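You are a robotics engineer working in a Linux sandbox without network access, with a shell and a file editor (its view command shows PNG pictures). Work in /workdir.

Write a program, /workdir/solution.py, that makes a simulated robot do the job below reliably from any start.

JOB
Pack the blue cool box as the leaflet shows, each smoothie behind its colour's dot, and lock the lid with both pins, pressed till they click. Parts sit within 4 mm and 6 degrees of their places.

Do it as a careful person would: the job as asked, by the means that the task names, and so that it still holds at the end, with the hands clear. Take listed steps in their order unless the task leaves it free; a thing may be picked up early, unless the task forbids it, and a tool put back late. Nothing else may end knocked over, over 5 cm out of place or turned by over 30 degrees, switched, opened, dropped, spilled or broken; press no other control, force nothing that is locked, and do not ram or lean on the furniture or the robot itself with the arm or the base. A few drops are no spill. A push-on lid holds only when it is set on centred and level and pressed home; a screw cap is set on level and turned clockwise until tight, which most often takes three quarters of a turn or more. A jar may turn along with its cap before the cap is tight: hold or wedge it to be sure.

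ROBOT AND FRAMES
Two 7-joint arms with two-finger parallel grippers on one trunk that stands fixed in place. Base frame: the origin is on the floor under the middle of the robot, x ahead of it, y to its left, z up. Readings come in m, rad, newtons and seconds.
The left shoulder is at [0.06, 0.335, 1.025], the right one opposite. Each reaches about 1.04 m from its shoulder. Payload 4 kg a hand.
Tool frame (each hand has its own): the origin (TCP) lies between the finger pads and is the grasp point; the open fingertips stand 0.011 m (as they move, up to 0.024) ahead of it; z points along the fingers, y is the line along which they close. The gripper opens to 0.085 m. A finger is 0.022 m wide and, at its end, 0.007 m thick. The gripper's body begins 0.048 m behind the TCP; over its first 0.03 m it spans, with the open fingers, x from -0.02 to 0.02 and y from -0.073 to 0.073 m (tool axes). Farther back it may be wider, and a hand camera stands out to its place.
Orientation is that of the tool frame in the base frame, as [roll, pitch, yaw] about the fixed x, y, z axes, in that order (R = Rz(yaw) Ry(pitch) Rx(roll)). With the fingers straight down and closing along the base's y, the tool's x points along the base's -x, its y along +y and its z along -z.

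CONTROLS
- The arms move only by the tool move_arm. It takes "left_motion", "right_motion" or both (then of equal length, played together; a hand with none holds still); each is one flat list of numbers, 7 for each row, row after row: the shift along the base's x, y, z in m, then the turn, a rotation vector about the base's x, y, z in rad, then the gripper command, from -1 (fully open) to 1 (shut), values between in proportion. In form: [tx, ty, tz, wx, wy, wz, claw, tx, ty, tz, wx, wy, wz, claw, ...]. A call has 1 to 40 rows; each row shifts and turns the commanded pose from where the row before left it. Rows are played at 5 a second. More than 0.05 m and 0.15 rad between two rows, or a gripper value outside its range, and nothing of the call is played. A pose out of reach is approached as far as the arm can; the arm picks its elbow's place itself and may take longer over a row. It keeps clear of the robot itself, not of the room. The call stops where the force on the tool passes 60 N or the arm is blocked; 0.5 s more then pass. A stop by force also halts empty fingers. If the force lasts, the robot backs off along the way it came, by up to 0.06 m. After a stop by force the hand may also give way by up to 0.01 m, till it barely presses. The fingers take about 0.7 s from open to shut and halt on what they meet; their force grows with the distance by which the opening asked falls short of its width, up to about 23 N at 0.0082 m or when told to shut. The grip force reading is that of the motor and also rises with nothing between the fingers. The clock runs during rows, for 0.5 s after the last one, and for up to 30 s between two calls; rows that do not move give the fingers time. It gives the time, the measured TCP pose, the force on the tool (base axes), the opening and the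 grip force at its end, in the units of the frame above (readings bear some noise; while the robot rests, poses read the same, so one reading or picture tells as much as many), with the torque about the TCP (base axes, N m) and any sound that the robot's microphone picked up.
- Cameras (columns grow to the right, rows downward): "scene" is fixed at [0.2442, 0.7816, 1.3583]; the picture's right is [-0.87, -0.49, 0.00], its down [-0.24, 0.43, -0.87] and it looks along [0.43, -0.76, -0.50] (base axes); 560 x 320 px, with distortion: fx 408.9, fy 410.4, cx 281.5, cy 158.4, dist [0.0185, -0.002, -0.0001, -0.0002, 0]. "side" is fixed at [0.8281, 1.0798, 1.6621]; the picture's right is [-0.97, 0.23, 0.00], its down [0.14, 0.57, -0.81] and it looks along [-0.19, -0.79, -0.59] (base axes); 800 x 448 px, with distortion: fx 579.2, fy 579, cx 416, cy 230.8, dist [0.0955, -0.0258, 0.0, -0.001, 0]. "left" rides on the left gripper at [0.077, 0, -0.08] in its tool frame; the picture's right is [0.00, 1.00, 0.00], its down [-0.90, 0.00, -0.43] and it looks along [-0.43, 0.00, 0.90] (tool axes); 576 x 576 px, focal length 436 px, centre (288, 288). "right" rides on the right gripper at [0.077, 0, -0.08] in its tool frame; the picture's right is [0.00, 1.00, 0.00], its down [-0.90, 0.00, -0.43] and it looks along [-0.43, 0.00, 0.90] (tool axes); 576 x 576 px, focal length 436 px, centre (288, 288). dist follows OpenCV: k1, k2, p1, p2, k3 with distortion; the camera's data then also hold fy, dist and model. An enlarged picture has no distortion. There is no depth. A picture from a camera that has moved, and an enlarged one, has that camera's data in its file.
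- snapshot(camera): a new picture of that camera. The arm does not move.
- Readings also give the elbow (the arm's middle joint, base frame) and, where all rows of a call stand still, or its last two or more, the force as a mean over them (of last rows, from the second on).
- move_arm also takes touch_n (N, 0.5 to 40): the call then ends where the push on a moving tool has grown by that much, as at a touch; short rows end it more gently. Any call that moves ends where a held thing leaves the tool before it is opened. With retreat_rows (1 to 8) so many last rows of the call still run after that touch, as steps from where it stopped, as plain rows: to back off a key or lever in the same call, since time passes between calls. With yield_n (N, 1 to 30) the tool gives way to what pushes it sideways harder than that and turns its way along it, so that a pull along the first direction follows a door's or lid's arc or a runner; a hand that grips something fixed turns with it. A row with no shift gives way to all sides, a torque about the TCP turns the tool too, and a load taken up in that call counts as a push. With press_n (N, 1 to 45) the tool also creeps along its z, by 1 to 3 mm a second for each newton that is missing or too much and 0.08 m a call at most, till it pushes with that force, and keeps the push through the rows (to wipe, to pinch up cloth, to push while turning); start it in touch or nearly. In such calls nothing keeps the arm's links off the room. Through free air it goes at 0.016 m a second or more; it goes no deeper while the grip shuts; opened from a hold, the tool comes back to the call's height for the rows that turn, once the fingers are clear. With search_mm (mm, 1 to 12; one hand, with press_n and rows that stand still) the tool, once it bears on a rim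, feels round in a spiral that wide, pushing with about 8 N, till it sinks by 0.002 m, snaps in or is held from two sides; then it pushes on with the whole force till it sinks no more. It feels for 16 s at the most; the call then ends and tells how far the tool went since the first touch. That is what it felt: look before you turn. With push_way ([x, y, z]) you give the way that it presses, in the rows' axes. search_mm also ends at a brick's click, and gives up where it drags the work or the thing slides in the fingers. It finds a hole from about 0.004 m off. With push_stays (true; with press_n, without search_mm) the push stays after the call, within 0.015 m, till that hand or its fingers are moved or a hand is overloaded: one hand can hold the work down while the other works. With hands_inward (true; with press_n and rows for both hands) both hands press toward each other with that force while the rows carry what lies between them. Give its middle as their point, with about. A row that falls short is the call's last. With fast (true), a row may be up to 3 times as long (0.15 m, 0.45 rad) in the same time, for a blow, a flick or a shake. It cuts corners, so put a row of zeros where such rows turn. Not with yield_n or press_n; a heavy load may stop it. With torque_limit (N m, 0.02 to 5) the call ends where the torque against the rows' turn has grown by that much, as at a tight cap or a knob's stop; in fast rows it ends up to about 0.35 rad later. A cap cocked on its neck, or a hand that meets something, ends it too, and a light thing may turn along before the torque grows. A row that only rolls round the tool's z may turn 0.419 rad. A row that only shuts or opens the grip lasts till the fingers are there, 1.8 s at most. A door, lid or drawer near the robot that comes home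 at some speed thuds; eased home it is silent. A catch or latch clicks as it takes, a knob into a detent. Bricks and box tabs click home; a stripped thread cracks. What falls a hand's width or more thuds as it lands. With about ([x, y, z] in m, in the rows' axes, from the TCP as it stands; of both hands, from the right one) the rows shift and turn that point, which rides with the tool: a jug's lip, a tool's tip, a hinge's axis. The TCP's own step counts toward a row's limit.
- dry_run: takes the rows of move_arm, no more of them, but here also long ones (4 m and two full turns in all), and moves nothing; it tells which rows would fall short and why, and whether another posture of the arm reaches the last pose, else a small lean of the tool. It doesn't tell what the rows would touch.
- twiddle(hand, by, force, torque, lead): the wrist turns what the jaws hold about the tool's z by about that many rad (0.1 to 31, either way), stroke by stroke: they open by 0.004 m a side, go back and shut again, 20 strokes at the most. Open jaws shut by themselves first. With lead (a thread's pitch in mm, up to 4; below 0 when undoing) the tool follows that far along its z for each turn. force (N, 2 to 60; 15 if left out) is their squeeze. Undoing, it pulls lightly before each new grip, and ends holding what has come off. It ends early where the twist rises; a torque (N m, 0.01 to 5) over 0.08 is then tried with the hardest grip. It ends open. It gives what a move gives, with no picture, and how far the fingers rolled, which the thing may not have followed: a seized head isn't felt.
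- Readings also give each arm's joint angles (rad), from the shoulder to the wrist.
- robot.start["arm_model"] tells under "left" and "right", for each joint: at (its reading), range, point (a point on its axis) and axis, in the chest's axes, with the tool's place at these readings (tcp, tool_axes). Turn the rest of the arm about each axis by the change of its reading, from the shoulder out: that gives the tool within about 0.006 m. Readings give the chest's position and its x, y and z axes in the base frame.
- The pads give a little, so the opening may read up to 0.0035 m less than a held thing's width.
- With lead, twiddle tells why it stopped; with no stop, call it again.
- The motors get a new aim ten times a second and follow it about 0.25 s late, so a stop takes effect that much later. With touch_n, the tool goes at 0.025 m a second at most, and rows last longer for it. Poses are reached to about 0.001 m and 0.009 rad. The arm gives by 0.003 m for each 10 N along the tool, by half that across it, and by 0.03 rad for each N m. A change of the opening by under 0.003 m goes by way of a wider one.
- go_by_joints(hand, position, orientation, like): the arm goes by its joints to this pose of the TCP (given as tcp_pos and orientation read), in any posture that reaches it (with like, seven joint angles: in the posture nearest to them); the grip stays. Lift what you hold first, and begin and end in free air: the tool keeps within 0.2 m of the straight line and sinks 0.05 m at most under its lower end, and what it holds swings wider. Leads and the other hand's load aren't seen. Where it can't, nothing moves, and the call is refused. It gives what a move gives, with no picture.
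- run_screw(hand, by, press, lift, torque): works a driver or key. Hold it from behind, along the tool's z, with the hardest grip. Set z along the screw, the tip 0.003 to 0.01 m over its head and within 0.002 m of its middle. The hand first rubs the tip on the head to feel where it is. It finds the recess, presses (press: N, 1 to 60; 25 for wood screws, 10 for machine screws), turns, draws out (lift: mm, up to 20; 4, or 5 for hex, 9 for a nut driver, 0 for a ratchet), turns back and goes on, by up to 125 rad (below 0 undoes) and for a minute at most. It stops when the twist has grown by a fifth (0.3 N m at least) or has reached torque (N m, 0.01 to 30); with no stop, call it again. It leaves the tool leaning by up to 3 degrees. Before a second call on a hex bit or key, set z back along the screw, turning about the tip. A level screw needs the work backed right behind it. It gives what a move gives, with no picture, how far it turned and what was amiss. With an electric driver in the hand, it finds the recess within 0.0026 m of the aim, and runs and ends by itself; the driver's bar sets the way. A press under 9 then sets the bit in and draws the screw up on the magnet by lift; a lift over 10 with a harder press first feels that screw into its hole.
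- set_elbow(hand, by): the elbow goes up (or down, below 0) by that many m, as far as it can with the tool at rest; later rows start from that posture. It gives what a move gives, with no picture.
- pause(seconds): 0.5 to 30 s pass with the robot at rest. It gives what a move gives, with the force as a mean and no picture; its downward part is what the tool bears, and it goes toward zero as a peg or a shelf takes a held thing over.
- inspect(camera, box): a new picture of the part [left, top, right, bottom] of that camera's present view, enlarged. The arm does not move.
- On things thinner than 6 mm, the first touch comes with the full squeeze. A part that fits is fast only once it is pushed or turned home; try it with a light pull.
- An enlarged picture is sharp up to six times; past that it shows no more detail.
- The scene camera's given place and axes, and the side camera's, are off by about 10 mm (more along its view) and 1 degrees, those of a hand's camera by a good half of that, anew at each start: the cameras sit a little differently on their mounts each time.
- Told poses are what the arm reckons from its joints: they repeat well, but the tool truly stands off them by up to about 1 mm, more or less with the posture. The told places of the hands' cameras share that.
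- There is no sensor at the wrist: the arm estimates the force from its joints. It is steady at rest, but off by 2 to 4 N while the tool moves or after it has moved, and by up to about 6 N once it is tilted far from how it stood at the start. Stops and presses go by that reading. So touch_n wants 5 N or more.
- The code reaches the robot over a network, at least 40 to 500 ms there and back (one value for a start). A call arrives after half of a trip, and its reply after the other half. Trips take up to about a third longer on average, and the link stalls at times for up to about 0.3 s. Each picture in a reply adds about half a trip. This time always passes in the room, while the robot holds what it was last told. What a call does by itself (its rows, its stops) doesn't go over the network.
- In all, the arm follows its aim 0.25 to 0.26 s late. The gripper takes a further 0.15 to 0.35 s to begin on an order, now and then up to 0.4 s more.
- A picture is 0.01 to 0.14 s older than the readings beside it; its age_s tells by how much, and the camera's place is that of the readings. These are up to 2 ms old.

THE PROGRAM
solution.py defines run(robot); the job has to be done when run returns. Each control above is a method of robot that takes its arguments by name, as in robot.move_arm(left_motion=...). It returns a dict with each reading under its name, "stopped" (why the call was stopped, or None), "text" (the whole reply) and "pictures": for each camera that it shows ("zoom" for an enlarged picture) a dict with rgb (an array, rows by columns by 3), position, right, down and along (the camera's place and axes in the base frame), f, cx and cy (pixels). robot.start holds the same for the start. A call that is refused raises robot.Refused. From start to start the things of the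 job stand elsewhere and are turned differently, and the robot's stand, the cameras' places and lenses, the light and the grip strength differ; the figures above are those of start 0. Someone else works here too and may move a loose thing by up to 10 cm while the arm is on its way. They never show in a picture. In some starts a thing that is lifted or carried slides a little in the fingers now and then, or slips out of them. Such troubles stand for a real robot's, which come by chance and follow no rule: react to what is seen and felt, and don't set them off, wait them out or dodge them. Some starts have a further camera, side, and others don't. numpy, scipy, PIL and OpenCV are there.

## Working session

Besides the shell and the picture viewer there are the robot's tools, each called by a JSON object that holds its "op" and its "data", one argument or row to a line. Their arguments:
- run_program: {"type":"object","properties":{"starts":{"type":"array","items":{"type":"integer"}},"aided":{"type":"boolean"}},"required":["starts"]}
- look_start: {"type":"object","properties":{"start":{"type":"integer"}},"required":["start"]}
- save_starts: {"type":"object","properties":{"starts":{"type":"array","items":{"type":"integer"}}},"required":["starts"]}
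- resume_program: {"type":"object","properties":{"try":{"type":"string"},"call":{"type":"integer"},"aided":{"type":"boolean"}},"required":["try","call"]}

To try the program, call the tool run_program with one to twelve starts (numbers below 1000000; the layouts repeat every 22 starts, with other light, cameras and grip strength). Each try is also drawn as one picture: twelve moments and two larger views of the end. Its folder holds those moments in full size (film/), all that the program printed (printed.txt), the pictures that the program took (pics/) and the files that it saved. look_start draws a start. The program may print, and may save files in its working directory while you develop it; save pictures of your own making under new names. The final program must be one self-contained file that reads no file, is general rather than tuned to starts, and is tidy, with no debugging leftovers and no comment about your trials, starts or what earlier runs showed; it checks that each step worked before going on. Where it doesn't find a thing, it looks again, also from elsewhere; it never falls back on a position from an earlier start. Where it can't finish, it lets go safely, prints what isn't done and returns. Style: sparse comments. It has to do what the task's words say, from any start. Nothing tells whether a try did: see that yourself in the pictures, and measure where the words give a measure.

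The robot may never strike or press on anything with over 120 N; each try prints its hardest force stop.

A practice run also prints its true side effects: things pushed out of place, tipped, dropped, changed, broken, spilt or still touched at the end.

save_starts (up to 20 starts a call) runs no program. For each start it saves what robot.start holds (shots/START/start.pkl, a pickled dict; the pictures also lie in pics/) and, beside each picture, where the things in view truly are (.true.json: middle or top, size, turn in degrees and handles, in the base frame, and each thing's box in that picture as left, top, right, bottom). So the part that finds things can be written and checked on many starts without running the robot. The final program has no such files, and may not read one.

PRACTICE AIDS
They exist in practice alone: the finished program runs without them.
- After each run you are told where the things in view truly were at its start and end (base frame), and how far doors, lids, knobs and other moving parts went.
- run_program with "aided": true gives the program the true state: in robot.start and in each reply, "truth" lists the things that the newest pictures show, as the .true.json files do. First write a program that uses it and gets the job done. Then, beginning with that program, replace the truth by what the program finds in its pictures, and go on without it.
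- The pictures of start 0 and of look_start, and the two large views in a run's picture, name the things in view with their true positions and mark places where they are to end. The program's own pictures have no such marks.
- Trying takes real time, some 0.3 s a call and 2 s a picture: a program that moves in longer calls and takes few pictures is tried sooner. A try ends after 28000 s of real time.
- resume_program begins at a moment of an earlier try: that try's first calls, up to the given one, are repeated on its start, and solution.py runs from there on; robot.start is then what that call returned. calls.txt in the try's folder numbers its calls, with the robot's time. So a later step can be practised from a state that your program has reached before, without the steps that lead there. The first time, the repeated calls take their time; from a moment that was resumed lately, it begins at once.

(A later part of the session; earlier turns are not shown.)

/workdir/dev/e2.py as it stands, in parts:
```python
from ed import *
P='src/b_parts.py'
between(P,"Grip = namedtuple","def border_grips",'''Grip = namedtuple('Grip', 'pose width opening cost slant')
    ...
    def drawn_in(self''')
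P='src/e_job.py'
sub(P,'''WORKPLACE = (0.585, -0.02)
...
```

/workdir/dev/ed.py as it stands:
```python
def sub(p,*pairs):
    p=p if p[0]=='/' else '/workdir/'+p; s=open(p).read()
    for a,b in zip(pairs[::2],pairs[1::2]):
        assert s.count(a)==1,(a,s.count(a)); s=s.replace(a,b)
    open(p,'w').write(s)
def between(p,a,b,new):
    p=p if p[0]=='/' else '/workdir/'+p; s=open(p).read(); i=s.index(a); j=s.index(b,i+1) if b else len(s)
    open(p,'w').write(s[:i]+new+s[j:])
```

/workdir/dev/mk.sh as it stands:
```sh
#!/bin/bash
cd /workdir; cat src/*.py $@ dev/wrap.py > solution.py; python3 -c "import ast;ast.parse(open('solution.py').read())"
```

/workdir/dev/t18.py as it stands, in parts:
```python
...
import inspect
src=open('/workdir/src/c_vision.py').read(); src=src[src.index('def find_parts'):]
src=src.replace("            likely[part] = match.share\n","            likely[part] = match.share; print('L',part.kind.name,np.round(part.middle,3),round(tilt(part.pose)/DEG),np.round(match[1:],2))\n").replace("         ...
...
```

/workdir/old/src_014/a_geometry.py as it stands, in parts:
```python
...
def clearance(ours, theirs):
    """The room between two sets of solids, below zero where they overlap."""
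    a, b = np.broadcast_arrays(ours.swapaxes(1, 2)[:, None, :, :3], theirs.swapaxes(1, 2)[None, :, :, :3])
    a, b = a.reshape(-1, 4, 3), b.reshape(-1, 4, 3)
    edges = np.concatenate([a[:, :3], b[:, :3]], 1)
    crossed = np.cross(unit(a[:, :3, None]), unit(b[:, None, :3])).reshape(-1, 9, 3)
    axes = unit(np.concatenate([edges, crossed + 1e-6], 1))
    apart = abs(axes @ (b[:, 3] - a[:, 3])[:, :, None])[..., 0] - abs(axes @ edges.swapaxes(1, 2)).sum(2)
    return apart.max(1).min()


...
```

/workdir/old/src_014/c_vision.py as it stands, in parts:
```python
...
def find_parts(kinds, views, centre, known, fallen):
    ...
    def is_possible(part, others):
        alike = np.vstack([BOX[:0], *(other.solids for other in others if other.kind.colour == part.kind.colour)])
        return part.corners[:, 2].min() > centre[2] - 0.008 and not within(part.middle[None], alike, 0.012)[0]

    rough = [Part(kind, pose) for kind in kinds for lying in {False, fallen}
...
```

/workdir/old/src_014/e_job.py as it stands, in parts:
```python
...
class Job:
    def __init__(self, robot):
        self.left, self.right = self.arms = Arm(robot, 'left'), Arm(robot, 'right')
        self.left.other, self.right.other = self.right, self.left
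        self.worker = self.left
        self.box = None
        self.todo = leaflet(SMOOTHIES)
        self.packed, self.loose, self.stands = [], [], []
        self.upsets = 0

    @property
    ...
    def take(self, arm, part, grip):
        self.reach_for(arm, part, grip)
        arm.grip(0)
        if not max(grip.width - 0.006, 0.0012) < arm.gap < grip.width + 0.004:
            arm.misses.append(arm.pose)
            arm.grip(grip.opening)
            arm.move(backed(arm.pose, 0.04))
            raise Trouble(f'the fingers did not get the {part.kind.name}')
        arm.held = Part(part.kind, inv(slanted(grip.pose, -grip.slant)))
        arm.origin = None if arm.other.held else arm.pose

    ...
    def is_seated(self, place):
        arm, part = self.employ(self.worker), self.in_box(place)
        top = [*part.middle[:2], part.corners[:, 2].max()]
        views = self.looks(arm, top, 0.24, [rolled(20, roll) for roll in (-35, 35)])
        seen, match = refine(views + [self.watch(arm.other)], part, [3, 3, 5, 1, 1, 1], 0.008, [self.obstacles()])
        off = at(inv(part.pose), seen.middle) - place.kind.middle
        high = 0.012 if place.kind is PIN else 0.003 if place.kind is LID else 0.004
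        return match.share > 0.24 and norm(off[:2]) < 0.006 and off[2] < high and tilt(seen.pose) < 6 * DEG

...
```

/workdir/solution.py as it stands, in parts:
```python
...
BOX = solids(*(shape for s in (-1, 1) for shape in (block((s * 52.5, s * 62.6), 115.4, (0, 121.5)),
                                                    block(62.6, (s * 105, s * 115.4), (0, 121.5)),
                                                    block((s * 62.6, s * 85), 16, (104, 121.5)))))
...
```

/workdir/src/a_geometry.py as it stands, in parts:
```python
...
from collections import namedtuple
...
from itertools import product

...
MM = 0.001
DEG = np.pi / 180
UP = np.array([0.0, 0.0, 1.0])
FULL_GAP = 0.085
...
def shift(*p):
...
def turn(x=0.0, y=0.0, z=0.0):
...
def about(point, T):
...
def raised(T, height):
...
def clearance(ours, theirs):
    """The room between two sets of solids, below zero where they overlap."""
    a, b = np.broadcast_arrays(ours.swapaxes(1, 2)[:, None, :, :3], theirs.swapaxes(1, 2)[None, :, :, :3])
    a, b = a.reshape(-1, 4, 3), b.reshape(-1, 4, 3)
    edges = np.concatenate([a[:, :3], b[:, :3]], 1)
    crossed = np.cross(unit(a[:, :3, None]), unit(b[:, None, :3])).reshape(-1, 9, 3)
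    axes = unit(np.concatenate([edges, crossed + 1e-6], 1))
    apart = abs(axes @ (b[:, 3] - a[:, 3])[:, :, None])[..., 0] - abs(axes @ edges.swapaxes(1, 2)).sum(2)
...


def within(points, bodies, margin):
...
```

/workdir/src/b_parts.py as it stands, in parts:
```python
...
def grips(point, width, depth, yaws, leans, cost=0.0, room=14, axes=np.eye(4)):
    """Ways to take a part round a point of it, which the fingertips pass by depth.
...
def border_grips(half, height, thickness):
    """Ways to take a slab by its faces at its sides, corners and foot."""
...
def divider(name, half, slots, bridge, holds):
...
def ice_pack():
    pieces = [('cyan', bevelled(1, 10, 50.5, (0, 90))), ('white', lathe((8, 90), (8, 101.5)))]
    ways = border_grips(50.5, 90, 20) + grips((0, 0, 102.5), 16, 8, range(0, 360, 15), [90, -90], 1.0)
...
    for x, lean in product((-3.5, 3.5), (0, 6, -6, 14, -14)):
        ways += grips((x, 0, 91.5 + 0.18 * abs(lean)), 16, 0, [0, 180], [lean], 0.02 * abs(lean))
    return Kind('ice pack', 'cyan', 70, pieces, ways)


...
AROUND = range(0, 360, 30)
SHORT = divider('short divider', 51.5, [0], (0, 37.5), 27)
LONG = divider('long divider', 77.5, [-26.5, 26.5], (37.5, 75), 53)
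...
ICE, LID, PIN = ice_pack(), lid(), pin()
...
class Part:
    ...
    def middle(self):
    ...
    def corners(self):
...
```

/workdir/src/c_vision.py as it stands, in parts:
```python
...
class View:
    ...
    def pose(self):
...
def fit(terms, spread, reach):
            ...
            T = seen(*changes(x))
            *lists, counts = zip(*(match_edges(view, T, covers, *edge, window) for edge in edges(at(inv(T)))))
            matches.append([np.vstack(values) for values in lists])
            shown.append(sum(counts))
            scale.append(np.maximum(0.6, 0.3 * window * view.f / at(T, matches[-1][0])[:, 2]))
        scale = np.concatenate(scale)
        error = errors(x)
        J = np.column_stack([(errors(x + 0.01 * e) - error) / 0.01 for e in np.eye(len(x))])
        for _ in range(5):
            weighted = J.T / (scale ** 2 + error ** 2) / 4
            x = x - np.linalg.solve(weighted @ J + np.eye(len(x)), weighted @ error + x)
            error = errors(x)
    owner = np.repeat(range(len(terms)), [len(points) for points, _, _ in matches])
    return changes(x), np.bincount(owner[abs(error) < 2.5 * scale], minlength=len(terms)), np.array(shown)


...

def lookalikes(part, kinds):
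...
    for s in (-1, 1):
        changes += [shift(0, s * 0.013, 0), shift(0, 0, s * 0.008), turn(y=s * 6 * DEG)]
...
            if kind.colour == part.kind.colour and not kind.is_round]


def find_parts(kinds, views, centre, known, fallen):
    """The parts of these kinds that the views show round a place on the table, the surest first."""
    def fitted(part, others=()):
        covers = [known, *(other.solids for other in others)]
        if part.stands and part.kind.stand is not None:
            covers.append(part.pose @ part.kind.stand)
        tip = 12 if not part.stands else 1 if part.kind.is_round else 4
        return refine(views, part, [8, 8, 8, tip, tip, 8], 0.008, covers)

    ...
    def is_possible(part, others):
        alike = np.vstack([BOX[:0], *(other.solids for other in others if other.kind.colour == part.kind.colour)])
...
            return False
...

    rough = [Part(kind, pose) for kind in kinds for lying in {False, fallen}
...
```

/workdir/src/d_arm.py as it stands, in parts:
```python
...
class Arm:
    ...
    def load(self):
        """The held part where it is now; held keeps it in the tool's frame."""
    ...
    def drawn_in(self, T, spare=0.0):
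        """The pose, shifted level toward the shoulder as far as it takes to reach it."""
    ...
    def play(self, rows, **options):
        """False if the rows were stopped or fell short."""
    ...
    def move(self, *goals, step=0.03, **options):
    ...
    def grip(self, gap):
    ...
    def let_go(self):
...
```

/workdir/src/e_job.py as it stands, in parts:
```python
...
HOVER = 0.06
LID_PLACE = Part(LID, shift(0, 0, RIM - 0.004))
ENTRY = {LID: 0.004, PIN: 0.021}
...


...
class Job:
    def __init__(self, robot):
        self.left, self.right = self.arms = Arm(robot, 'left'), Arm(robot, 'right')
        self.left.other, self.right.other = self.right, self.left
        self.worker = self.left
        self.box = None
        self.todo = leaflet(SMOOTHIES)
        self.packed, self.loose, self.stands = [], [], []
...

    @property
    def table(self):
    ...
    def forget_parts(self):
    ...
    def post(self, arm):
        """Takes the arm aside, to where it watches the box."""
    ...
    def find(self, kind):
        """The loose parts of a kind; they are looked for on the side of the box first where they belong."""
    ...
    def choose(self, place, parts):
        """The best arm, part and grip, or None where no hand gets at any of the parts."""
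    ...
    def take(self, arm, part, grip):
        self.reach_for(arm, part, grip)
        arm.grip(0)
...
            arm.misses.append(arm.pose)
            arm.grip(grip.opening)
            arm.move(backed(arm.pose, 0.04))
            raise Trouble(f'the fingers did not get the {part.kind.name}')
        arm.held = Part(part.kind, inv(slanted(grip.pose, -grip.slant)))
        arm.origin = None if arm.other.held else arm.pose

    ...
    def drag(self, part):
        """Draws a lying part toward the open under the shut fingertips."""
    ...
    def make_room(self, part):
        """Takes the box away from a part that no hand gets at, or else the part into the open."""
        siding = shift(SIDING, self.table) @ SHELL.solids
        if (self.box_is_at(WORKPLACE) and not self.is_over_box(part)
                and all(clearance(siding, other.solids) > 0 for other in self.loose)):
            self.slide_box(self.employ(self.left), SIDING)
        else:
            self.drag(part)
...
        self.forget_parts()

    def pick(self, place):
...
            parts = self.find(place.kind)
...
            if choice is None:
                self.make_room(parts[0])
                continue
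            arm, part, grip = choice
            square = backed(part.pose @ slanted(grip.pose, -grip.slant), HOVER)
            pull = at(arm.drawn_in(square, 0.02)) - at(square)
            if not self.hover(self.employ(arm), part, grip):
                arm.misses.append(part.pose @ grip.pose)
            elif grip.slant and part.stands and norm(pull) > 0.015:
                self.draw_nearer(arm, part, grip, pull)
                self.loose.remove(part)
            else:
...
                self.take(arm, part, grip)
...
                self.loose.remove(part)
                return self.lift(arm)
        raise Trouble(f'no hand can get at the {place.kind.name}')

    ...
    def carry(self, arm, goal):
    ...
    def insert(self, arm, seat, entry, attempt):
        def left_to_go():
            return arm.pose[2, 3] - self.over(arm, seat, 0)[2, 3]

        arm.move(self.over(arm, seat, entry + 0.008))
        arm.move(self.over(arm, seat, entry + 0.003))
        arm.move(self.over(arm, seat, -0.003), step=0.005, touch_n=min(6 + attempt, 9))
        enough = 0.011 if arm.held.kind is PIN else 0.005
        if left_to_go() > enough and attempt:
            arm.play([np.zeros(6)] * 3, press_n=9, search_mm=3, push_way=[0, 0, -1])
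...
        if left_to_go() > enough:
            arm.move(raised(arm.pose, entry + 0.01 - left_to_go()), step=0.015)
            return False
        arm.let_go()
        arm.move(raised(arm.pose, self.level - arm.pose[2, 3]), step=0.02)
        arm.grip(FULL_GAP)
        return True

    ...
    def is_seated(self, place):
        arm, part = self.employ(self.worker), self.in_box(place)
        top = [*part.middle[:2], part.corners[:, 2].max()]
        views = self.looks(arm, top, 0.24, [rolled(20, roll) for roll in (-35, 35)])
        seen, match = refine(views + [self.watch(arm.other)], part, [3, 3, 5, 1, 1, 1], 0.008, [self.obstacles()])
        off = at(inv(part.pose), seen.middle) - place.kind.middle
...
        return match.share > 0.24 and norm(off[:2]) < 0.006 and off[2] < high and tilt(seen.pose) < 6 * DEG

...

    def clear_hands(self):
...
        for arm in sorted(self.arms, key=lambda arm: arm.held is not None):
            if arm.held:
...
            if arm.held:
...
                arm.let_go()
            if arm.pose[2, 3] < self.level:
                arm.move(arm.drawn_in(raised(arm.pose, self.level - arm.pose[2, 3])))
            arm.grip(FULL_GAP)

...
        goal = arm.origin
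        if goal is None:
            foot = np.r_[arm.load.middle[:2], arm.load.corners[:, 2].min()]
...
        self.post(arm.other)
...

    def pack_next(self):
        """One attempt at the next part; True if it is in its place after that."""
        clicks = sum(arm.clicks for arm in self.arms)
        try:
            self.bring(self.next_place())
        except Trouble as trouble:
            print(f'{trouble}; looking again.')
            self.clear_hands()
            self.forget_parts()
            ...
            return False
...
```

```bash
cd /workdir && diff -rq src old/src_014; python3 - <<'E'
import sys; sys.path.insert(0,'dev')
from ed import *
J='src/e_job.py'; V='src/c_vision.py'; P='src/b_parts.py'
sub(J,
"ENTRY = {LID: 0.004, PIN: 0.021}\n",
"ENTRY = {LID: 0.004, PIN: 0.021}\nPROUD = {SHORT: 0.004, LONG: 0.005, LID: 0.003, PIN: 0.013}\n",
"        high = 0.012 if place.kind is PIN else 0.003 if place.kind is LID else 0.004\n",
"        high = PROUD.get(place.kind, 0.009)\n",
"        self.upsets = 0\n","        self.upsets = self.fumbles = 0\n",
"""        if not max(grip.width - 0.006, 0.0012) < arm.gap < grip.width + 0.004:""",
"""        if not max(grip.width - 0.006, 0.0012) < arm.gap < grip.width + (4 + 0.3 * abs(grip.slant)) * MM:""",
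"""        for _ in range(5):
            parts = self.find(place.kind)
            choice = self.choose(place, parts)
""","""        for _ in range(8):
            parts = self.find(place.kind)
            choice = self.choose(place, [part for part in parts if part.stands or self.fumbles < 2])
""",
"""            else:
                self.take(arm, part, grip)
""","""            else:
                self.fumbles += 1
                self.take(arm, part, grip)
                self.fumbles = 0
""",
"""            self.drag(part)
        self.forget_parts()
""","""            self.drag(part)
        self.fumbles = 0
        self.forget_parts()
""",
"""            arm.play([np.zeros(6)] * 3, press_n=9, search_mm=3, push_way=[0, 0, -1])
            arm.move(raised(arm.pose, -left_to_go() - 0.003), step=0.005, touch_n=9)
""","""            arm.play([np.zeros(6)] * 3, press_n=9, search_mm=3, push_way=[0, 0, -1])
            arm.move(raised(arm.pose, 0.002))
            arm.move(raised(arm.pose, -left_to_go() - 0.003), step=0.005, touch_n=8)
""")
between(J,"    def clear_hands(self):","    def pack_next(self):",'''    def clear_hands(self):
        """Sets down what is still held and lifts the hands."""
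        for arm in sorted(self.arms, key=lambda arm: arm.held is not None):
            if arm.held:
                with suppress(Trouble):
                    self.carry_back(arm)
            if arm.held:
                with suppress(Trouble):
                    height = arm.load.corners[:, 2].min() - self.table
                    arm.move(raised(arm.pose, -height - 0.004), step=0.005, touch_n=7)
                arm.let_go()
            if arm.pose[2, 3] < self.level:
                arm.move(arm.drawn_in(raised(arm.pose, self.level - arm.pose[2, 3])))
            arm.grip(FULL_GAP)

    def carry_back(self, arm):
        """Holds the part over where it came from, or else over the open table."""
        goal = arm.origin
        if goal is None:
            foot = np.r_[arm.load.middle[:2], arm.load.corners[:, 2].min()]
            goal = shift(self.open_space - foot) @ arm.pose
        self.post(arm.other)
        self.carry(arm, arm.drawn_in(raised(goal, HOVER)))

''')
sub('src/a_geometry.py',"from itertools import product","from contextlib import suppress\nfrom itertools import product")
between(V,"def lookalikes(part, kinds):","def find_parts(",'''def lookalikes(part, kinds):
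    """What else a flat part could be: the same a little off or turned in its plane, or the other divider."""
    centre = part.kind.pieces[0][1][:, 2].max() / 2 * UP
    flips = {SHORT: (0, 180), LONG: (0, 180), ICE: (0, 90, 180, 270)}.get(part.kind, (0,))
    changes = [shift(0, y * MM, 0) @ turn(x=flip * DEG) for y in (-26, 0, 26) for flip in flips]
    for s in (-1, 1):
        changes += [shift(0, s * 0.013, 0), shift(0, 0, s * 0.008), turn(y=s * 6 * DEG)]
    return [Part(kind, part.pose @ about(centre, change)) for kind in kinds for change in changes
            if kind.colour == part.kind.colour and not kind.is_round]


''')
sub(V,"""        return part.corners[:, 2].min() > centre[2] - 0.008 and not within(part.middle[None], alike, 0.012)[0]
""","""        if part.corners[:, 2].min() < centre[2] - 0.008 or within(part.middle[None], alike, 0.012)[0]:
            return False
        return within(part.corners, known, 0.004).mean() < 0.7 and clearance(part.solids, known) > -0.015
""")
sub('src/a_geometry.py',"    return apart.max(1).min()\n","    return apart.max(1).min(initial=np.inf)\n")
sub(P,"""    ways = border_grips(50.5, 90, 20) + grips((0, 0, 102.5), 16, 8, range(0, 360, 15), [90, -90], 1.0)
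""","""    ways = border_grips(50.5, 90, 20) + grips((0, 0, 102.5), 16, 8, range(0, 360, 15), [90, -90], 1.0)
    ways += grips((0, 0, 103), 16, 4, AROUND, [65, -65], 1.5)
""")
E
cat dev/t14.py | head -30; cd dev && OMP_NUM_THREADS=1 timeout 550 python3 t17.py '014_start12:144,152' '014_start24:86,97' '014_start27:60,63,66,69' 2>&1 | cut -c1-250; grep -E "^FIND" ../runs/014_start27/printed.txt | sed -n 7,12p
```

```text
from env import *
def truth_for(log,idx): return [t for i in idx for t in (log[i]['truth'] or [])]
def views(log,notes,upto,idx):
    A=arms(notes[:upto]); return [V(log[i],A) for i in idx]
if __name__=='__main__':
  ims=[]
  for run in sys.argv[1:]:
    run,_,only=run.partition(':')
    log,notes=load(run)
    for j,n in enumerate(notes):
        if n[0]!='find' or only and n[2][0]!=int(only): continue
        _,kinds,idx,centre,known,fallen,old=n
        vs=views(log,notes,j,idx); t=time.time()
        r=find_parts([BYNAME[k] for k in kinds],vs,centre,known,fallen)
        print(run,idx,fallen,f'{time.time()-t:.1f}s')
        for p in r: print('  ',p.kind.name,np.round(p.middle,3),err(p,truth_for(log,idx)))
        if only and r or only and fallen: ims+=[overlay(v,[(p.pose,p.kind.edges) for p in r],covers=[known]) for v in vs]
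  if ims: mont(ims,3)
6 surveys 0 with remarks
FIND [63, 64, 65] fallen 20.0s
FIND [91, 92, 93] fallen 21.5s
FIND [108, 109, 110] fallen 20.6s
FIND [146, 147, 148] fallen 15.4s
FIND [155, 156, 157] fallen 8.7s
FIND [159, 160, 161] fallen 7.2s
```

```bash
cd /workdir && dev/mk.sh && python3 -c "
import solution as s
print(s.clearance(s.BOX,s.BOX[:0]))" && python3 -m pyflakes solution.py 2>/dev/null | head; cd dev && (OMP_NUM_THREADS=1 nohup python3 t17.py '013_*' > /tmp/replay013.txt 2>&1 &)
```

```text
inf
```

{"op": "run_program", "data": {
  "starts": [28,29,30,31,32,33,34,35,36,37,38,39]
}}

```text
start 28: the program ran to its end; ended at 727 s after 438 calls; force stops 0; side effects: none; picture: runs/015_start28/film.png
truly, at the start (base frame, m): blue cool box middle [0.785, -0.029, 0.801], turned -93.0 degrees; short divider middle [0.583, 0.35, 0.785], turned -91.0 degrees; short divider middle [0.581, 0.214, 0.785], turned -91.0 degrees; long divider middle [0.537, 0.283, 0.785], turned -91.0 degrees; ice pack middle [0.634, 0.349, 0.799], turned -1.0 degrees; ice pack middle [0.632, 0.213, 0.799], turned -1.0 degrees; green smoothie bottle middle [0.576, -0.238, 0.799], turned -87.0 degrees; green smoothie bottle middle [0.661, -0.234, 0.799], turned -87.0 degrees; yellow smoothie bottle middle [0.58, -0.323, 0.799], turned -87.0 degrees; yellow smoothie bottle middle [0.665, -0.319, 0.799], turned -87.0 degrees; purple smoothie bottle middle [0.585, -0.408, 0.799], turned -87.0 degrees; purple smoothie bottle middle [0.67, -0.404, 0.799], turned -87.0 degrees; cool box lid middle [0.765, 0.279, 0.772], turned -91.0 degrees; locking pin middle [0.762, -0.257, 0.766], turned -87.0 degrees; locking pin middle [0.766, -0.327, 0.766], turned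 -87.0 degrees; cream packing board middle [0.695, -0.32, 0.751], turned -87.0 degrees
truly, at the end (base frame, m): blue cool box middle [0.587, -0.02, 0.801], turned -90.0 degrees; short divider middle [0.587, 0.005, 0.79], turned -180.0 degrees; short divider middle [0.587, -0.046, 0.79], turned 0.0 degrees; long divider middle [0.587, -0.02, 0.79], turned -90.0 degrees; ice pack middle [0.587, 0.073, 0.804], turned -90.0 degrees; ice pack middle [0.587, -0.114, 0.804], turned -90.0 degrees; green smoothie bottle middle [0.561, 0.034, 0.804], turned -87.0 degrees; green smoothie bottle middle [0.612, 0.035, 0.804], turned -57.0 degrees; yellow smoothie bottle middle [0.561, -0.02, 0.804], turned -87.0 degrees; yellow smoothie bottle middle [0.613, -0.019, 0.804], turned -87.0 degrees; purple smoothie bottle middle [0.56, -0.072, 0.804], turned -86.0 degrees; purple smoothie bottle middle [0.613, -0.072, 0.804], turned -86.0 degrees; cool box lid middle [0.587, -0.02, 0.881], turned 90.0 degrees; locking pin middle [0.513, -0.02, 0.867], turned -88.0 degrees; locking pin middle [0.661, -0.02, 0.867], turned -87.0 degrees
                                                                                                                                                                                                                                                                                                                                                                                                                                                                                                                                                                                                                                                                                                                                                                                                                                                                                                                                                                                                                                                                                                                                                                                                                                                                                                      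                                                                                                                                                                                                                                                                                                                                                                                                                                                                                                                                                                                                                                                                                                                                                                                                                                                                                                                                                                                                                                                                                                                                                                                                                                                                                          end

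start 29: the program ran to its end; ended at 692 s after 457 calls; force stops 0; side effects: none; picture: runs/015_start29/film.png
truly, at the start (base frame, m): blue cool box middle [0.752, -0.015, 0.801], turned -113.0 degrees; short divider middle [0.593, 0.361, 0.785], turned -89.0 degrees; short divider middle [0.595, 0.225, 0.785], turned -89.0 degrees; long divider middle [0.549, 0.292, 0.785], turned -89.0 degrees; ice pack middle [0.644, 0.362, 0.799], turned 1.0 degrees; ice pack middle [0.646, 0.226, 0.799], turned 1.0 degrees; green smoothie bottle middle [0.601, -0.242, 0.799], turned -87.0 degrees; green smoothie bottle middle [0.686, -0.238, 0.799], turned -87.0 degrees; yellow smoothie bottle middle [0.605, -0.327, 0.799], turned -87.0 degrees; yellow smoothie bottle middle [0.69, -0.323, 0.799], turned -87.0 degrees; purple smoothie bottle middle [0.609, -0.412, 0.799], turned -87.0 degrees; purple smoothie bottle middle [0.694, -0.408, 0.799], turned -87.0 degrees; cool box lid middle [0.777, 0.297, 0.772], turned -89.0 degrees; locking pin middle [0.787, -0.261, 0.766], turned -87.0 degrees; locking pin middle [0.791, -0.331, 0.766], turned -87.0 degrees; yellow packing board middle [0.695, 0.295, 0.751], turned -89.0 degrees
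truly, at the end (base frame, m): blue cool box middle [0.587, -0.019, 0.801], turned -89.0 degrees; short divider middle [0.586, 0.006, 0.79], turned -179.0 degrees; short divider middle [0.587, -0.046, 0.79], turned 0.0 degrees; long divider middle [0.587, -0.02, 0.79], turned -89.0 degrees; ice pack middle [0.586, 0.074, 0.804], turned -89.0 degrees; ice pack middle [0.588, -0.114, 0.804], turned -89.0 degrees; green smoothie bottle middle [0.56, 0.034, 0.804], turned -85.0 degrees; green smoothie bottle middle [0.613, 0.034, 0.804], turned -57.0 degrees; yellow smoothie bottle middle [0.561, -0.02, 0.804], turned -86.0 degrees; yellow smoothie bottle middle [0.613, -0.019, 0.804], turned -86.0 degrees; purple smoothie bottle middle [0.564, -0.073, 0.804], turned -86.0 degrees; purple smoothie bottle middle [0.616, -0.073, 0.804], turned -86.0 degrees; cool box lid middle [0.586, -0.02, 0.881], turned -89.0 degrees; locking pin middle [0.513, -0.02, 0.867], turned -86.0 degrees; locking pin middle [0.661, -0.019, 0.867], turned -86.0 degrees
                                                                                                                                                                                                                                                                                                                                                                                                                                                                                                                                                                                                                                                                                                                                                                                                                                                                                                                                                                                                                                                                                                                                                                                                                                                                                                                                                                                          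                                                                                                                                                                                                                                                                                                                                                                                                                                                                                                                                                                                                                                                                                                                                                                                                                                                                                                                                                                                                                                                                                                                                                                                                      end

start 30: the program ran to its end; ended at 785 s after 469 calls; force stops 0; side effects: none; picture: runs/015_start30/film.png
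truly, at the start (base frame, m): blue cool box middle [0.801, 0.018, 0.801], turned -85.0 degrees; short divider middle [0.591, 0.375, 0.785], turned -89.0 degrees; short divider middle [0.593, 0.239, 0.785], turned -89.0 degrees; long divider middle [0.547, 0.306, 0.785], turned -89.0 degrees; ice pack middle [0.642, 0.376, 0.799], turned 1.0 degrees; ice pack middle [0.644, 0.24, 0.799], turned 1.0 degrees; green smoothie bottle middle [0.571, -0.236, 0.799], turned -87.0 degrees; green smoothie bottle middle [0.656, -0.232, 0.799], turned -87.0 degrees; yellow smoothie bottle middle [0.574, -0.321, 0.799], turned -87.0 degrees; yellow smoothie bottle middle [0.659, -0.317, 0.799], turned -87.0 degrees; purple smoothie bottle middle [0.578, -0.406, 0.799], turned -87.0 degrees; purple smoothie bottle middle [0.663, -0.402, 0.799], turned -87.0 degrees; cool box lid middle [0.775, 0.31, 0.772], turned -89.0 degrees; locking pin middle [0.757, -0.256, 0.766], turned -87.0 degrees; locking pin middle [0.76, -0.326, 0.766], turned -87.0 degrees; yellow packing board middle [0.693, 0.309, 0.751], turned -89.0 degrees
truly, at the end (base frame, m): blue cool box middle [0.586, -0.018, 0.801], turned -90.0 degrees; short divider middle [0.586, 0.008, 0.79], turned -180.0 degrees; short divider middle [0.586, -0.044, 0.79], turned 0.0 degrees; long divider middle [0.586, -0.019, 0.79], turned -89.0 degrees; ice pack middle [0.586, 0.075, 0.804], turned -90.0 degrees; ice pack middle [0.587, -0.113, 0.804], turned -90.0 degrees; green smoothie bottle middle [0.56, 0.037, 0.804], turned -86.0 degrees; green smoothie bottle middle [0.613, 0.037, 0.804], turned -56.0 degrees; yellow smoothie bottle middle [0.558, -0.017, 0.804], turned -87.0 degrees; yellow smoothie bottle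 middle [0.612, -0.017, 0.804], turned -87.0 degrees; purple smoothie bottle middle [0.561, -0.07, 0.804], turned -86.0 degrees; purple smoothie bottle middle [0.614, -0.07, 0.804], turned -88.0 degrees; cool box lid middle [0.586, -0.018, 0.881], turned 90.0 degrees; locking pin middle [0.512, -0.018, 0.867], turned -87.0 degrees; locking pin middle [0.66, -0.017, 0.867], turned -88.0 degrees
                                                                                                                                                                                                                                                                                                                                                                                                                                                                                                                                                                                                                                                                                                                                                                                                                                                                                                                                                                                                                                                                                                                                                                                                                                                                                                                                                                                                                                                                                                                                                                                                                                                                                                                                                                                                                                                                                                                                                                                                                                                                                   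                                                                                                                                                                                                                                                                                                                                                                                                                                                                                                             end

start 31: the program ran to its end; ended at 825 s after 456 calls; force stops 0; side effects: none; picture: runs/015_start31/film.png
truly, at the start (base frame, m): blue cool box middle [0.795, -0.032, 0.801], turned -98.0 degrees; short divider middle [0.595, 0.334, 0.785], turned -89.0 degrees; short divider middle [0.598, 0.198, 0.785], turned -89.0 degrees; long divider middle [0.551, 0.265, 0.785], turned -89.0 degrees; ice pack middle [0.646, 0.335, 0.799], turned 1.0 degrees; ice pack middle [0.649, 0.199, 0.799], turned 1.0 degrees; green smoothie bottle middle [0.581, -0.262, 0.799], turned -83.0 degrees; green smoothie bottle middle [0.666, -0.251, 0.799], turned -83.0 degrees; yellow smoothie bottle middle [0.593, -0.347, 0.799], turned -83.0 degrees; yellow smoothie bottle middle [0.677, -0.336, 0.799], turned -83.0 degrees; purple smoothie bottle middle [0.604, -0.431, 0.799], turned -83.0 degrees; purple smoothie bottle middle [0.688, -0.42, 0.799], turned -83.0 degrees; cool box lid middle [0.779, 0.27, 0.772], turned -89.0 degrees; locking pin middle [0.768, -0.266, 0.766], turned -83.0 degrees; locking pin middle [0.778, -0.336, 0.766], turned -83.0 degrees
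truly, at the end (base frame, m): blue cool box middle [0.586, -0.02, 0.801], turned -90.0 degrees; short divider middle [0.587, 0.006, 0.79], turned 0.0 degrees; short divider middle [0.587, -0.046, 0.79], turned 0.0 degrees; long divider middle [0.587, -0.021, 0.79], turned -90.0 degrees; ice pack middle [0.587, 0.074, 0.804], turned -90.0 degrees; ice pack middle [0.588, -0.114, 0.804], turned -89.0 degrees; green smoothie bottle middle [0.56, 0.034, 0.804], turned -83.0 degrees; green smoothie bottle middle [0.613, 0.034, 0.804], turned -52.0 degrees; yellow smoothie bottle middle [0.56, -0.019, 0.804], turned -82.0 degrees; yellow smoothie bottle middle [0.614, -0.019, 0.804], turned -82.0 degrees; purple smoothie bottle middle [0.561, -0.073, 0.804], turned -82.0 degrees; purple smoothie bottle middle [0.613, -0.072, 0.804], turned -81.0 degrees; cool box lid middle [0.586, -0.02, 0.881], turned -90.0 degrees; locking pin middle [0.512, -0.02, 0.867], turned -82.0 degrees; locking pin middle [0.66, -0.019, 0.867], turned -81.0 degrees
                                                                                                                                                                                                                                                                                                                                                                                                                                                                                                                                                                                                                                                                                                                                                                                                                                                                                                                                                                                                                                                                                                                                                                                                                                                                                                                                                                                              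                                                                                                                                                                                                                                                                                                                                                                                                                                                                                                                                                                                                                                                                                                                                                                                                                                                                                                                                                                                                                                                                                                                                                                                                  end

start 32: the program ran to its end; ended at 768 s after 454 calls; force stops 0; side effects: none; picture: runs/015_start32/film.png
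truly, at the start (base frame, m): blue cool box middle [0.752, -0.014, 0.801], turned -84.0 degrees; short divider middle [0.588, 0.341, 0.785], turned -84.0 degrees; short divider middle [0.602, 0.205, 0.785], turned -84.0 degrees; long divider middle [0.55, 0.268, 0.785], turned -84.0 degrees; ice pack middle [0.639, 0.346, 0.799], turned 6.0 degrees; ice pack middle [0.652, 0.21, 0.799], turned 6.0 degrees; green smoothie bottle middle [0.608, -0.219, 0.799], turned -96.0 degrees; green smoothie bottle middle [0.693, -0.227, 0.799], turned -96.0 degrees; yellow smoothie bottle middle [0.6, -0.303, 0.799], turned -96.0 degrees; yellow smoothie bottle middle [0.685, -0.312, 0.799], turned -96.0 degrees; purple smoothie bottle middle [0.592, -0.388, 0.799], turned -96.0 degrees; purple smoothie bottle middle [0.676, -0.396, 0.799], turned -96.0 degrees; cool box lid middle [0.777, 0.291, 0.772], turned -84.0 degrees; locking pin middle [0.79, -0.265, 0.766], turned -96.0 degrees; locking pin middle [0.783, -0.335, 0.766], turned -96.0 degrees; yellow packing board middle [0.695, 0.283, 0.751], turned -84.0 degrees
truly, at the end (base frame, m): blue cool box middle [0.587, -0.018, 0.801], turned -89.0 degrees; short divider middle [0.587, 0.007, 0.79], turned 1.0 degrees; short divider middle [0.588, -0.045, 0.79], turned 0.0 degrees; long divider middle [0.587, -0.019, 0.79], turned -89.0 degrees; ice pack middle [0.587, 0.076, 0.804], turned -89.0 degrees; ice pack middle [0.589, -0.112, 0.804], turned -89.0 degrees; green smoothie bottle middle [0.56, 0.036, 0.804], turned -96.0 degrees; green smoothie bottle middle [0.614, 0.035, 0.804], turned -65.0 degrees; yellow smoothie bottle middle [0.561, -0.018, 0.804], turned -96.0 degrees; yellow smoothie bottle middle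 [0.612, -0.018, 0.804], turned -95.0 degrees; purple smoothie bottle middle [0.561, -0.071, 0.804], turned -96.0 degrees; purple smoothie bottle middle [0.614, -0.07, 0.804], turned -95.0 degrees; cool box lid middle [0.586, -0.019, 0.881], turned -90.0 degrees; locking pin middle [0.513, -0.019, 0.867], turned -95.0 degrees; locking pin middle [0.661, -0.018, 0.867], turned -96.0 degrees
                                                                                                                                                                                                                                                                                                                                                                                                                                                                                                                                                                                                                                                                                                                                                                                                                                                                                                                                                                                                                                                                                                                                                                                                                                                                                                                                                                                                                                                                                                                                                                                                                                                                                                                                                                                                                                                                                                                                                                                                                                                                                       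                                                                                                                                                                                                                                                                                                                                                                                                                                                                                                         end

start 33: the program ran to its end; ended at 664 s after 458 calls; force stops 0; side effects: none; picture: runs/015_start33/film.png
truly, at the start (base frame, m): blue cool box middle [0.791, -0.022, 0.801], turned -79.0 degrees; short divider middle [0.613, 0.376, 0.785], turned -100.0 degrees; short divider middle [0.59, 0.242, 0.785], turned -100.0 degrees; long divider middle [0.557, 0.316, 0.785], turned -100.0 degrees; ice pack middle [0.663, 0.367, 0.799], turned -10.0 degrees; ice pack middle [0.64, 0.233, 0.799], turned -10.0 degrees; green smoothie bottle middle [0.569, -0.238, 0.799], turned -88.0 degrees; green smoothie bottle middle [0.654, -0.236, 0.799], turned -88.0 degrees; yellow smoothie bottle middle [0.572, -0.323, 0.799], turned -88.0 degrees; yellow smoothie bottle middle [0.656, -0.321, 0.799], turned -88.0 degrees; purple smoothie bottle middle [0.574, -0.408, 0.799], turned -88.0 degrees; purple smoothie bottle middle [0.659, -0.406, 0.799], turned -88.0 degrees; cool box lid middle [0.782, 0.278, 0.772], turned -100.0 degrees; locking pin middle [0.755, -0.261, 0.766], turned -88.0 degrees; locking pin middle [0.757, -0.331, 0.766], turned -88.0 degrees; cream packing board middle [0.687, -0.323, 0.751], turned -88.0 degrees
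truly, at the end (base frame, m): blue cool box middle [0.587, -0.021, 0.801], turned -90.0 degrees; short divider middle [0.587, 0.005, 0.79], turned 180.0 degrees; short divider middle [0.587, -0.047, 0.79], turned 180.0 degrees; long divider middle [0.587, -0.021, 0.79], turned 90.0 degrees; ice pack middle [0.587, 0.072, 0.804], turned -90.0 degrees; ice pack middle [0.587, -0.115, 0.804], turned -90.0 degrees; green smoothie bottle middle [0.561, 0.033, 0.804], turned -89.0 degrees; green smoothie bottle middle [0.614, 0.033, 0.804], turned -59.0 degrees; yellow smoothie bottle middle [0.559, -0.02, 0.804], turned -88.0 degrees; yellow smoothie bottle middle [0.613, -0.02, 0.804], turned -88.0 degrees; purple smoothie bottle middle [0.561, -0.072, 0.804], turned -88.0 degrees; purple smoothie bottle middle [0.613, -0.073, 0.804], turned -88.0 degrees; cool box lid middle [0.586, -0.021, 0.881], turned 90.0 degrees; locking pin middle [0.513, -0.021, 0.867], turned -89.0 degrees; locking pin middle [0.66, -0.021, 0.867], turned -88.0 degrees
                                                                                                                                                                                                                                                                                                                                                                                                                                                                                                                                                                                                                                                                                                                                                                                                                                                                                                                                                                                                                                                                                                                                                                                                                                                                                                                                                                                         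                                                                                                                                                                                                                                                                                                                                                                                                                                                                                                                                                                                                                                                                                                                                                                                                                                                                                                                                                                                                                                                                                                                                                                                                       end

start 34: the program ran to its end; ended at 746 s after 470 calls; force stops 0; side effects: none; picture: runs/015_start34/film.png
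truly, at the start (base frame, m): blue cool box middle [0.757, -0.028, 0.801], turned -94.0 degrees; short divider middle [0.608, 0.353, 0.785], turned -95.0 degrees; short divider middle [0.597, 0.218, 0.785], turned -95.0 degrees; long divider middle [0.557, 0.289, 0.785], turned -95.0 degrees; ice pack middle [0.659, 0.349, 0.799], turned -5.0 degrees; ice pack middle [0.647, 0.213, 0.799], turned -5.0 degrees; green smoothie bottle middle [0.593, -0.236, 0.799], turned -88.0 degrees; green smoothie bottle middle [0.678, -0.233, 0.799], turned -88.0 degrees; yellow smoothie bottle middle [0.596, -0.321, 0.799], turned -88.0 degrees; yellow smoothie bottle middle [0.681, -0.318, 0.799], turned -88.0 degrees; purple smoothie bottle middle [0.599, -0.406, 0.799], turned -88.0 degrees; purple smoothie bottle middle [0.684, -0.403, 0.799], turned -88.0 degrees; cool box lid middle [0.784, 0.27, 0.772], turned -95.0 degrees; locking pin middle [0.779, -0.257, 0.766], turned -88.0 degrees; locking pin middle [0.782, -0.327, 0.766], turned -88.0 degrees; cream packing board middle [0.711, -0.32, 0.751], turned -88.0 degrees
truly, at the end (base frame, m): blue cool box middle [0.585, -0.019, 0.801], turned -90.0 degrees; short divider middle [0.585, 0.006, 0.79], turned -180.0 degrees; short divider middle [0.585, -0.046, 0.79], turned 0.0 degrees; long divider middle [0.585, -0.02, 0.79], turned 90.0 degrees; ice pack middle [0.585, 0.075, 0.804], turned -90.0 degrees; ice pack middle [0.587, -0.114, 0.804], turned -90.0 degrees; green smoothie bottle middle [0.558, 0.034, 0.804], turned -88.0 degrees; green smoothie bottle middle [0.61, 0.036, 0.804], turned -58.0 degrees; yellow smoothie bottle middle [0.559, -0.019, 0.804], turned -87.0 degrees; yellow smoothie bottle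 middle [0.612, -0.019, 0.804], turned -88.0 degrees; purple smoothie bottle middle [0.56, -0.071, 0.804], turned -88.0 degrees; purple smoothie bottle middle [0.612, -0.07, 0.804], turned -86.0 degrees; cool box lid middle [0.585, -0.019, 0.881], turned 90.0 degrees; locking pin middle [0.511, -0.019, 0.867], turned -88.0 degrees; locking pin middle [0.659, -0.019, 0.867], turned -89.0 degrees
                                                                                                                                                                                                                                                                                                                                                                                                                                                                                                                                                                                                                                                                                                                                                                                                                                                                                                                                                                                                                                                                                                                                                                                                                                                                                                                                                                                                                                                                                                                                                                                                                                                                                                                                                                                                                                                                                                                                                                                                                                                                                  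                                                                                                                                                                                                                                                                                                                                                                                                                                                                                                              end

start 35: the program ran to its end; ended at 727 s after 458 calls; force stops 0; side effects: none; picture: runs/015_start35/film.png
truly, at the start (base frame, m): blue cool box middle [0.767, -0.021, 0.801], turned -95.0 degrees; short divider middle [0.599, 0.37, 0.785], turned -84.0 degrees; short divider middle [0.614, 0.235, 0.785], turned -84.0 degrees; long divider middle [0.562, 0.297, 0.785], turned -84.0 degrees; ice pack middle [0.65, 0.375, 0.799], turned 6.0 degrees; ice pack middle [0.665, 0.24, 0.799], turned 6.0 degrees; green smoothie bottle middle [0.595, -0.218, 0.799], turned -92.0 degrees; green smoothie bottle middle [0.679, -0.22, 0.799], turned -92.0 degrees; yellow smoothie bottle middle [0.592, -0.302, 0.799], turned -92.0 degrees; yellow smoothie bottle middle [0.677, -0.305, 0.799], turned -92.0 degrees; purple smoothie bottle middle [0.589, -0.387, 0.799], turned -92.0 degrees; purple smoothie bottle middle [0.674, -0.39, 0.799], turned -92.0 degrees; cool box lid middle [0.788, 0.322, 0.772], turned -84.0 degrees; locking pin middle [0.779, -0.251, 0.766], turned -92.0 degrees; locking pin middle [0.776, -0.321, 0.766], turned -92.0 degrees; yellow packing board middle [0.707, 0.313, 0.751], turned -84.0 degrees
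truly, at the end (base frame, m): blue cool box middle [0.591, -0.019, 0.801], turned -90.0 degrees; short divider middle [0.591, 0.008, 0.79], turned 0.0 degrees; short divider middle [0.591, -0.045, 0.79], turned -1.0 degrees; long divider middle [0.591, -0.018, 0.79], turned -90.0 degrees; ice pack middle [0.592, 0.075, 0.804], turned -90.0 degrees; ice pack middle [0.591, -0.113, 0.804], turned -90.0 degrees; green smoothie bottle middle [0.565, 0.034, 0.804], turned -93.0 degrees; green smoothie bottle middle [0.618, 0.035, 0.804], turned -62.0 degrees; yellow smoothie bottle middle [0.564, -0.018, 0.804], turned -91.0 degrees; yellow smoothie bottle middle [0.617, -0.017, 0.804], turned -91.0 degrees; purple smoothie bottle middle [0.565, -0.07, 0.804], turned -91.0 degrees; purple smoothie bottle middle [0.618, -0.071, 0.804], turned -91.0 degrees; cool box lid middle [0.591, -0.019, 0.881], turned -90.0 degrees; locking pin middle [0.517, -0.019, 0.867], turned -115.0 degrees; locking pin middle [0.665, -0.019, 0.867], turned -92.0 degrees
                                                                                                                                                                                                                                                                                                                                                                                                                                                                                                                                                                                                                                                                                                                                                                                                                                                                                                                                                                                                                                                                                                                                                                                                                                                                                                                                                                                       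                                                                                                                                                                                                                                                                                                                                                                                                                                                                                                                                                                                                                                                                                                                                                                                                                                                                                                                                                                                                                                                                                                                                                                                                         end

start 36: the program ran to its end; ended at 764 s after 458 calls; force stops 0; side effects: none; picture: runs/015_start36/film.png
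truly, at the start (base frame, m): blue cool box middle [0.78, 0.002, 0.801], turned -92.0 degrees; short divider middle [0.593, 0.358, 0.785], turned -82.0 degrees; short divider middle [0.611, 0.223, 0.785], turned -82.0 degrees; long divider middle [0.557, 0.285, 0.785], turned -82.0 degrees; ice pack middle [0.643, 0.365, 0.799], turned 8.0 degrees; ice pack middle [0.661, 0.23, 0.799], turned 8.0 degrees; green smoothie bottle middle [0.584, -0.221, 0.799], turned -93.0 degrees; green smoothie bottle middle [0.669, -0.226, 0.799], turned -93.0 degrees; yellow smoothie bottle middle [0.58, -0.306, 0.799], turned -93.0 degrees; yellow smoothie bottle middle [0.665, -0.31, 0.799], turned -93.0 degrees; purple smoothie bottle middle [0.575, -0.391, 0.799], turned -93.0 degrees; purple smoothie bottle middle [0.66, -0.395, 0.799], turned -93.0 degrees; cool box lid middle [0.783, 0.315, 0.772], turned -82.0 degrees; locking pin middle [0.767, -0.259, 0.766], turned -93.0 degrees; locking pin middle [0.764, -0.329, 0.766], turned -93.0 degrees
truly, at the end (base frame, m): blue cool box middle [0.586, -0.02, 0.801], turned -90.0 degrees; short divider middle [0.586, 0.006, 0.79], turned 0.0 degrees; short divider middle [0.586, -0.046, 0.79], turned 0.0 degrees; long divider middle [0.586, -0.021, 0.79], turned -90.0 degrees; ice pack middle [0.584, 0.074, 0.804], turned -90.0 degrees; ice pack middle [0.586, -0.115, 0.804], turned -90.0 degrees; green smoothie bottle middle [0.56, 0.033, 0.804], turned -94.0 degrees; green smoothie bottle middle [0.612, 0.034, 0.804], turned -62.0 degrees; yellow smoothie bottle middle [0.558, -0.018, 0.804], turned -94.0 degrees; yellow smoothie bottle middle [0.612, -0.019, 0.804], turned -93.0 degrees; purple smoothie bottle middle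 [0.56, -0.072, 0.804], turned -93.0 degrees; purple smoothie bottle middle [0.613, -0.072, 0.804], turned -93.0 degrees; cool box lid middle [0.585, -0.02, 0.881], turned -90.0 degrees; locking pin middle [0.512, -0.02, 0.867], turned -93.0 degrees; locking pin middle [0.659, -0.02, 0.867], turned -94.0 degrees
                                                                                                                                                                                                                                                                                                                                                                                                                                                                                                                                                                                                                                                                                                                                                                                                                                                                                                                                                                                                                                                                                                                                                                                                                                                                                                                                                                                                                                                                                                                                                                                                                                                                                                                                                                                                                                                                                                                                                                                                                                                                                                                                                                      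                                                                                                                                                                                                                                                                                                                                                                                                                          end

start 37: the program ran to its end; ended at 846 s after 444 calls; force stops 0; side effects: none; picture: runs/015_start37/film.png
truly, at the start (base frame, m): blue cool box middle [0.8, -0.039, 0.801], turned -90.0 degrees; short divider middle [0.576, 0.314, 0.785], turned -90.0 degrees; short divider middle [0.577, 0.178, 0.785], turned -90.0 degrees; long divider middle [0.531, 0.246, 0.785], turned -90.0 degrees; ice pack middle [0.627, 0.315, 0.799], turned 0.0 degrees; ice pack middle [0.628, 0.179, 0.799], turned 0.0 degrees; green smoothie bottle middle [0.583, -0.233, 0.799], turned -93.0 degrees; green smoothie bottle middle [0.668, -0.237, 0.799], turned -93.0 degrees; yellow smoothie bottle middle [0.579, -0.318, 0.799], turned -93.0 degrees; yellow smoothie bottle middle [0.664, -0.322, 0.799], turned -93.0 degrees; purple smoothie bottle middle [0.575, -0.403, 0.799], turned -93.0 degrees; purple smoothie bottle middle [0.659, -0.407, 0.799], turned -93.0 degrees; cool box lid middle [0.759, 0.248, 0.772], turned -90.0 degrees; locking pin middle [0.766, -0.27, 0.766], turned -93.0 degrees; locking pin middle [0.763, -0.34, 0.766], turned -93.0 degrees; cream packing board middle [0.693, -0.327, 0.751], turned -93.0 degrees
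truly, at the end (base frame, m): blue cool box middle [0.588, -0.02, 0.801], turned -90.0 degrees; short divider middle [0.587, 0.006, 0.79], turned 0.0 degrees; short divider middle [0.587, -0.046, 0.79], turned 1.0 degrees; long divider middle [0.587, -0.021, 0.79], turned -89.0 degrees; ice pack middle [0.587, 0.073, 0.804], turned -89.0 degrees; ice pack middle [0.587, -0.112, 0.804], turned -89.0 degrees; green smoothie bottle middle [0.561, 0.034, 0.804], turned -93.0 degrees; green smoothie bottle middle [0.612, 0.034, 0.804], turned -63.0 degrees; yellow smoothie bottle middle [0.562, -0.018, 0.804], turned -93.0 degrees; yellow smoothie bottle middle [0.615, -0.019, 0.804], turned -93.0 degrees; purple smoothie bottle middle [0.563, -0.071, 0.804], turned -92.0 degrees; purple smoothie bottle middle [0.613, -0.07, 0.804], turned -92.0 degrees; cool box lid middle [0.587, -0.02, 0.881], turned -90.0 degrees; locking pin middle [0.513, -0.02, 0.867], turned -93.0 degrees; locking pin middle [0.661, -0.019, 0.867], turned -93.0 degrees
                                                                                                                                                                                                                                                                                                                                                                                                                                                                                                                                                                                                                                                                                                                                                                                                                                                                                                                                                                                                                                                                                                                                                                                                                                                                                                                                                                                            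                                                                                                                                                                                                                                                                                                                                                                                                                                                                                                                                                                                                                                                                                                                                                                                                                                                                                                                                                                                                                                                                                                                                                                                                    end

start 38: the program ran to its end; ended at 809 s after 490 calls; force stops 0; side effects: none; picture: runs/015_start38/film.png
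truly, at the start (base frame, m): blue cool box middle [0.786, -0.045, 0.801], turned -87.0 degrees; short divider middle [0.604, 0.329, 0.785], turned -93.0 degrees; short divider middle [0.598, 0.193, 0.785], turned -93.0 degrees; long divider middle [0.556, 0.263, 0.785], turned -93.0 degrees; ice pack middle [0.655, 0.327, 0.799], turned -3.0 degrees; ice pack middle [0.649, 0.191, 0.799], turned -3.0 degrees; green smoothie bottle middle [0.594, -0.245, 0.799], turned -88.0 degrees; green smoothie bottle middle [0.679, -0.243, 0.799], turned -88.0 degrees; yellow smoothie bottle middle [0.597, -0.33, 0.799], turned -88.0 degrees; yellow smoothie bottle middle [0.682, -0.328, 0.799], turned -88.0 degrees; purple smoothie bottle middle [0.599, -0.415, 0.799], turned -88.0 degrees; purple smoothie bottle middle [0.684, -0.413, 0.799], turned -88.0 degrees; cool box lid middle [0.784, 0.253, 0.772], turned -93.0 degrees; locking pin middle [0.78, -0.268, 0.766], turned -88.0 degrees; locking pin middle [0.782, -0.338, 0.766], turned -88.0 degrees
truly, at the end (base frame, m): blue cool box middle [0.585, -0.021, 0.801], turned -90.0 degrees; short divider middle [0.585, 0.004, 0.79], turned 180.0 degrees; short divider middle [0.586, -0.048, 0.79], turned 0.0 degrees; long divider middle [0.586, -0.022, 0.79], turned -90.0 degrees; ice pack middle [0.586, 0.072, 0.804], turned -90.0 degrees; ice pack middle [0.586, -0.115, 0.804], turned -90.0 degrees; green smoothie bottle middle [0.559, 0.033, 0.804], turned -89.0 degrees; green smoothie bottle middle [0.612, 0.032, 0.804], turned -59.0 degrees; yellow smoothie bottle middle [0.56, -0.021, 0.804], turned -88.0 degrees; yellow smoothie bottle middle [0.613, -0.022, 0.804], turned -88.0 degrees; purple smoothie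 bottle middle [0.56, -0.073, 0.804], turned -88.0 degrees; purple smoothie bottle middle [0.613, -0.073, 0.804], turned -88.0 degrees; cool box lid middle [0.585, -0.021, 0.881], turned -90.0 degrees; locking pin middle [0.511, -0.021, 0.867], turned -88.0 degrees; locking pin middle [0.659, -0.021, 0.867], turned -88.0 degrees
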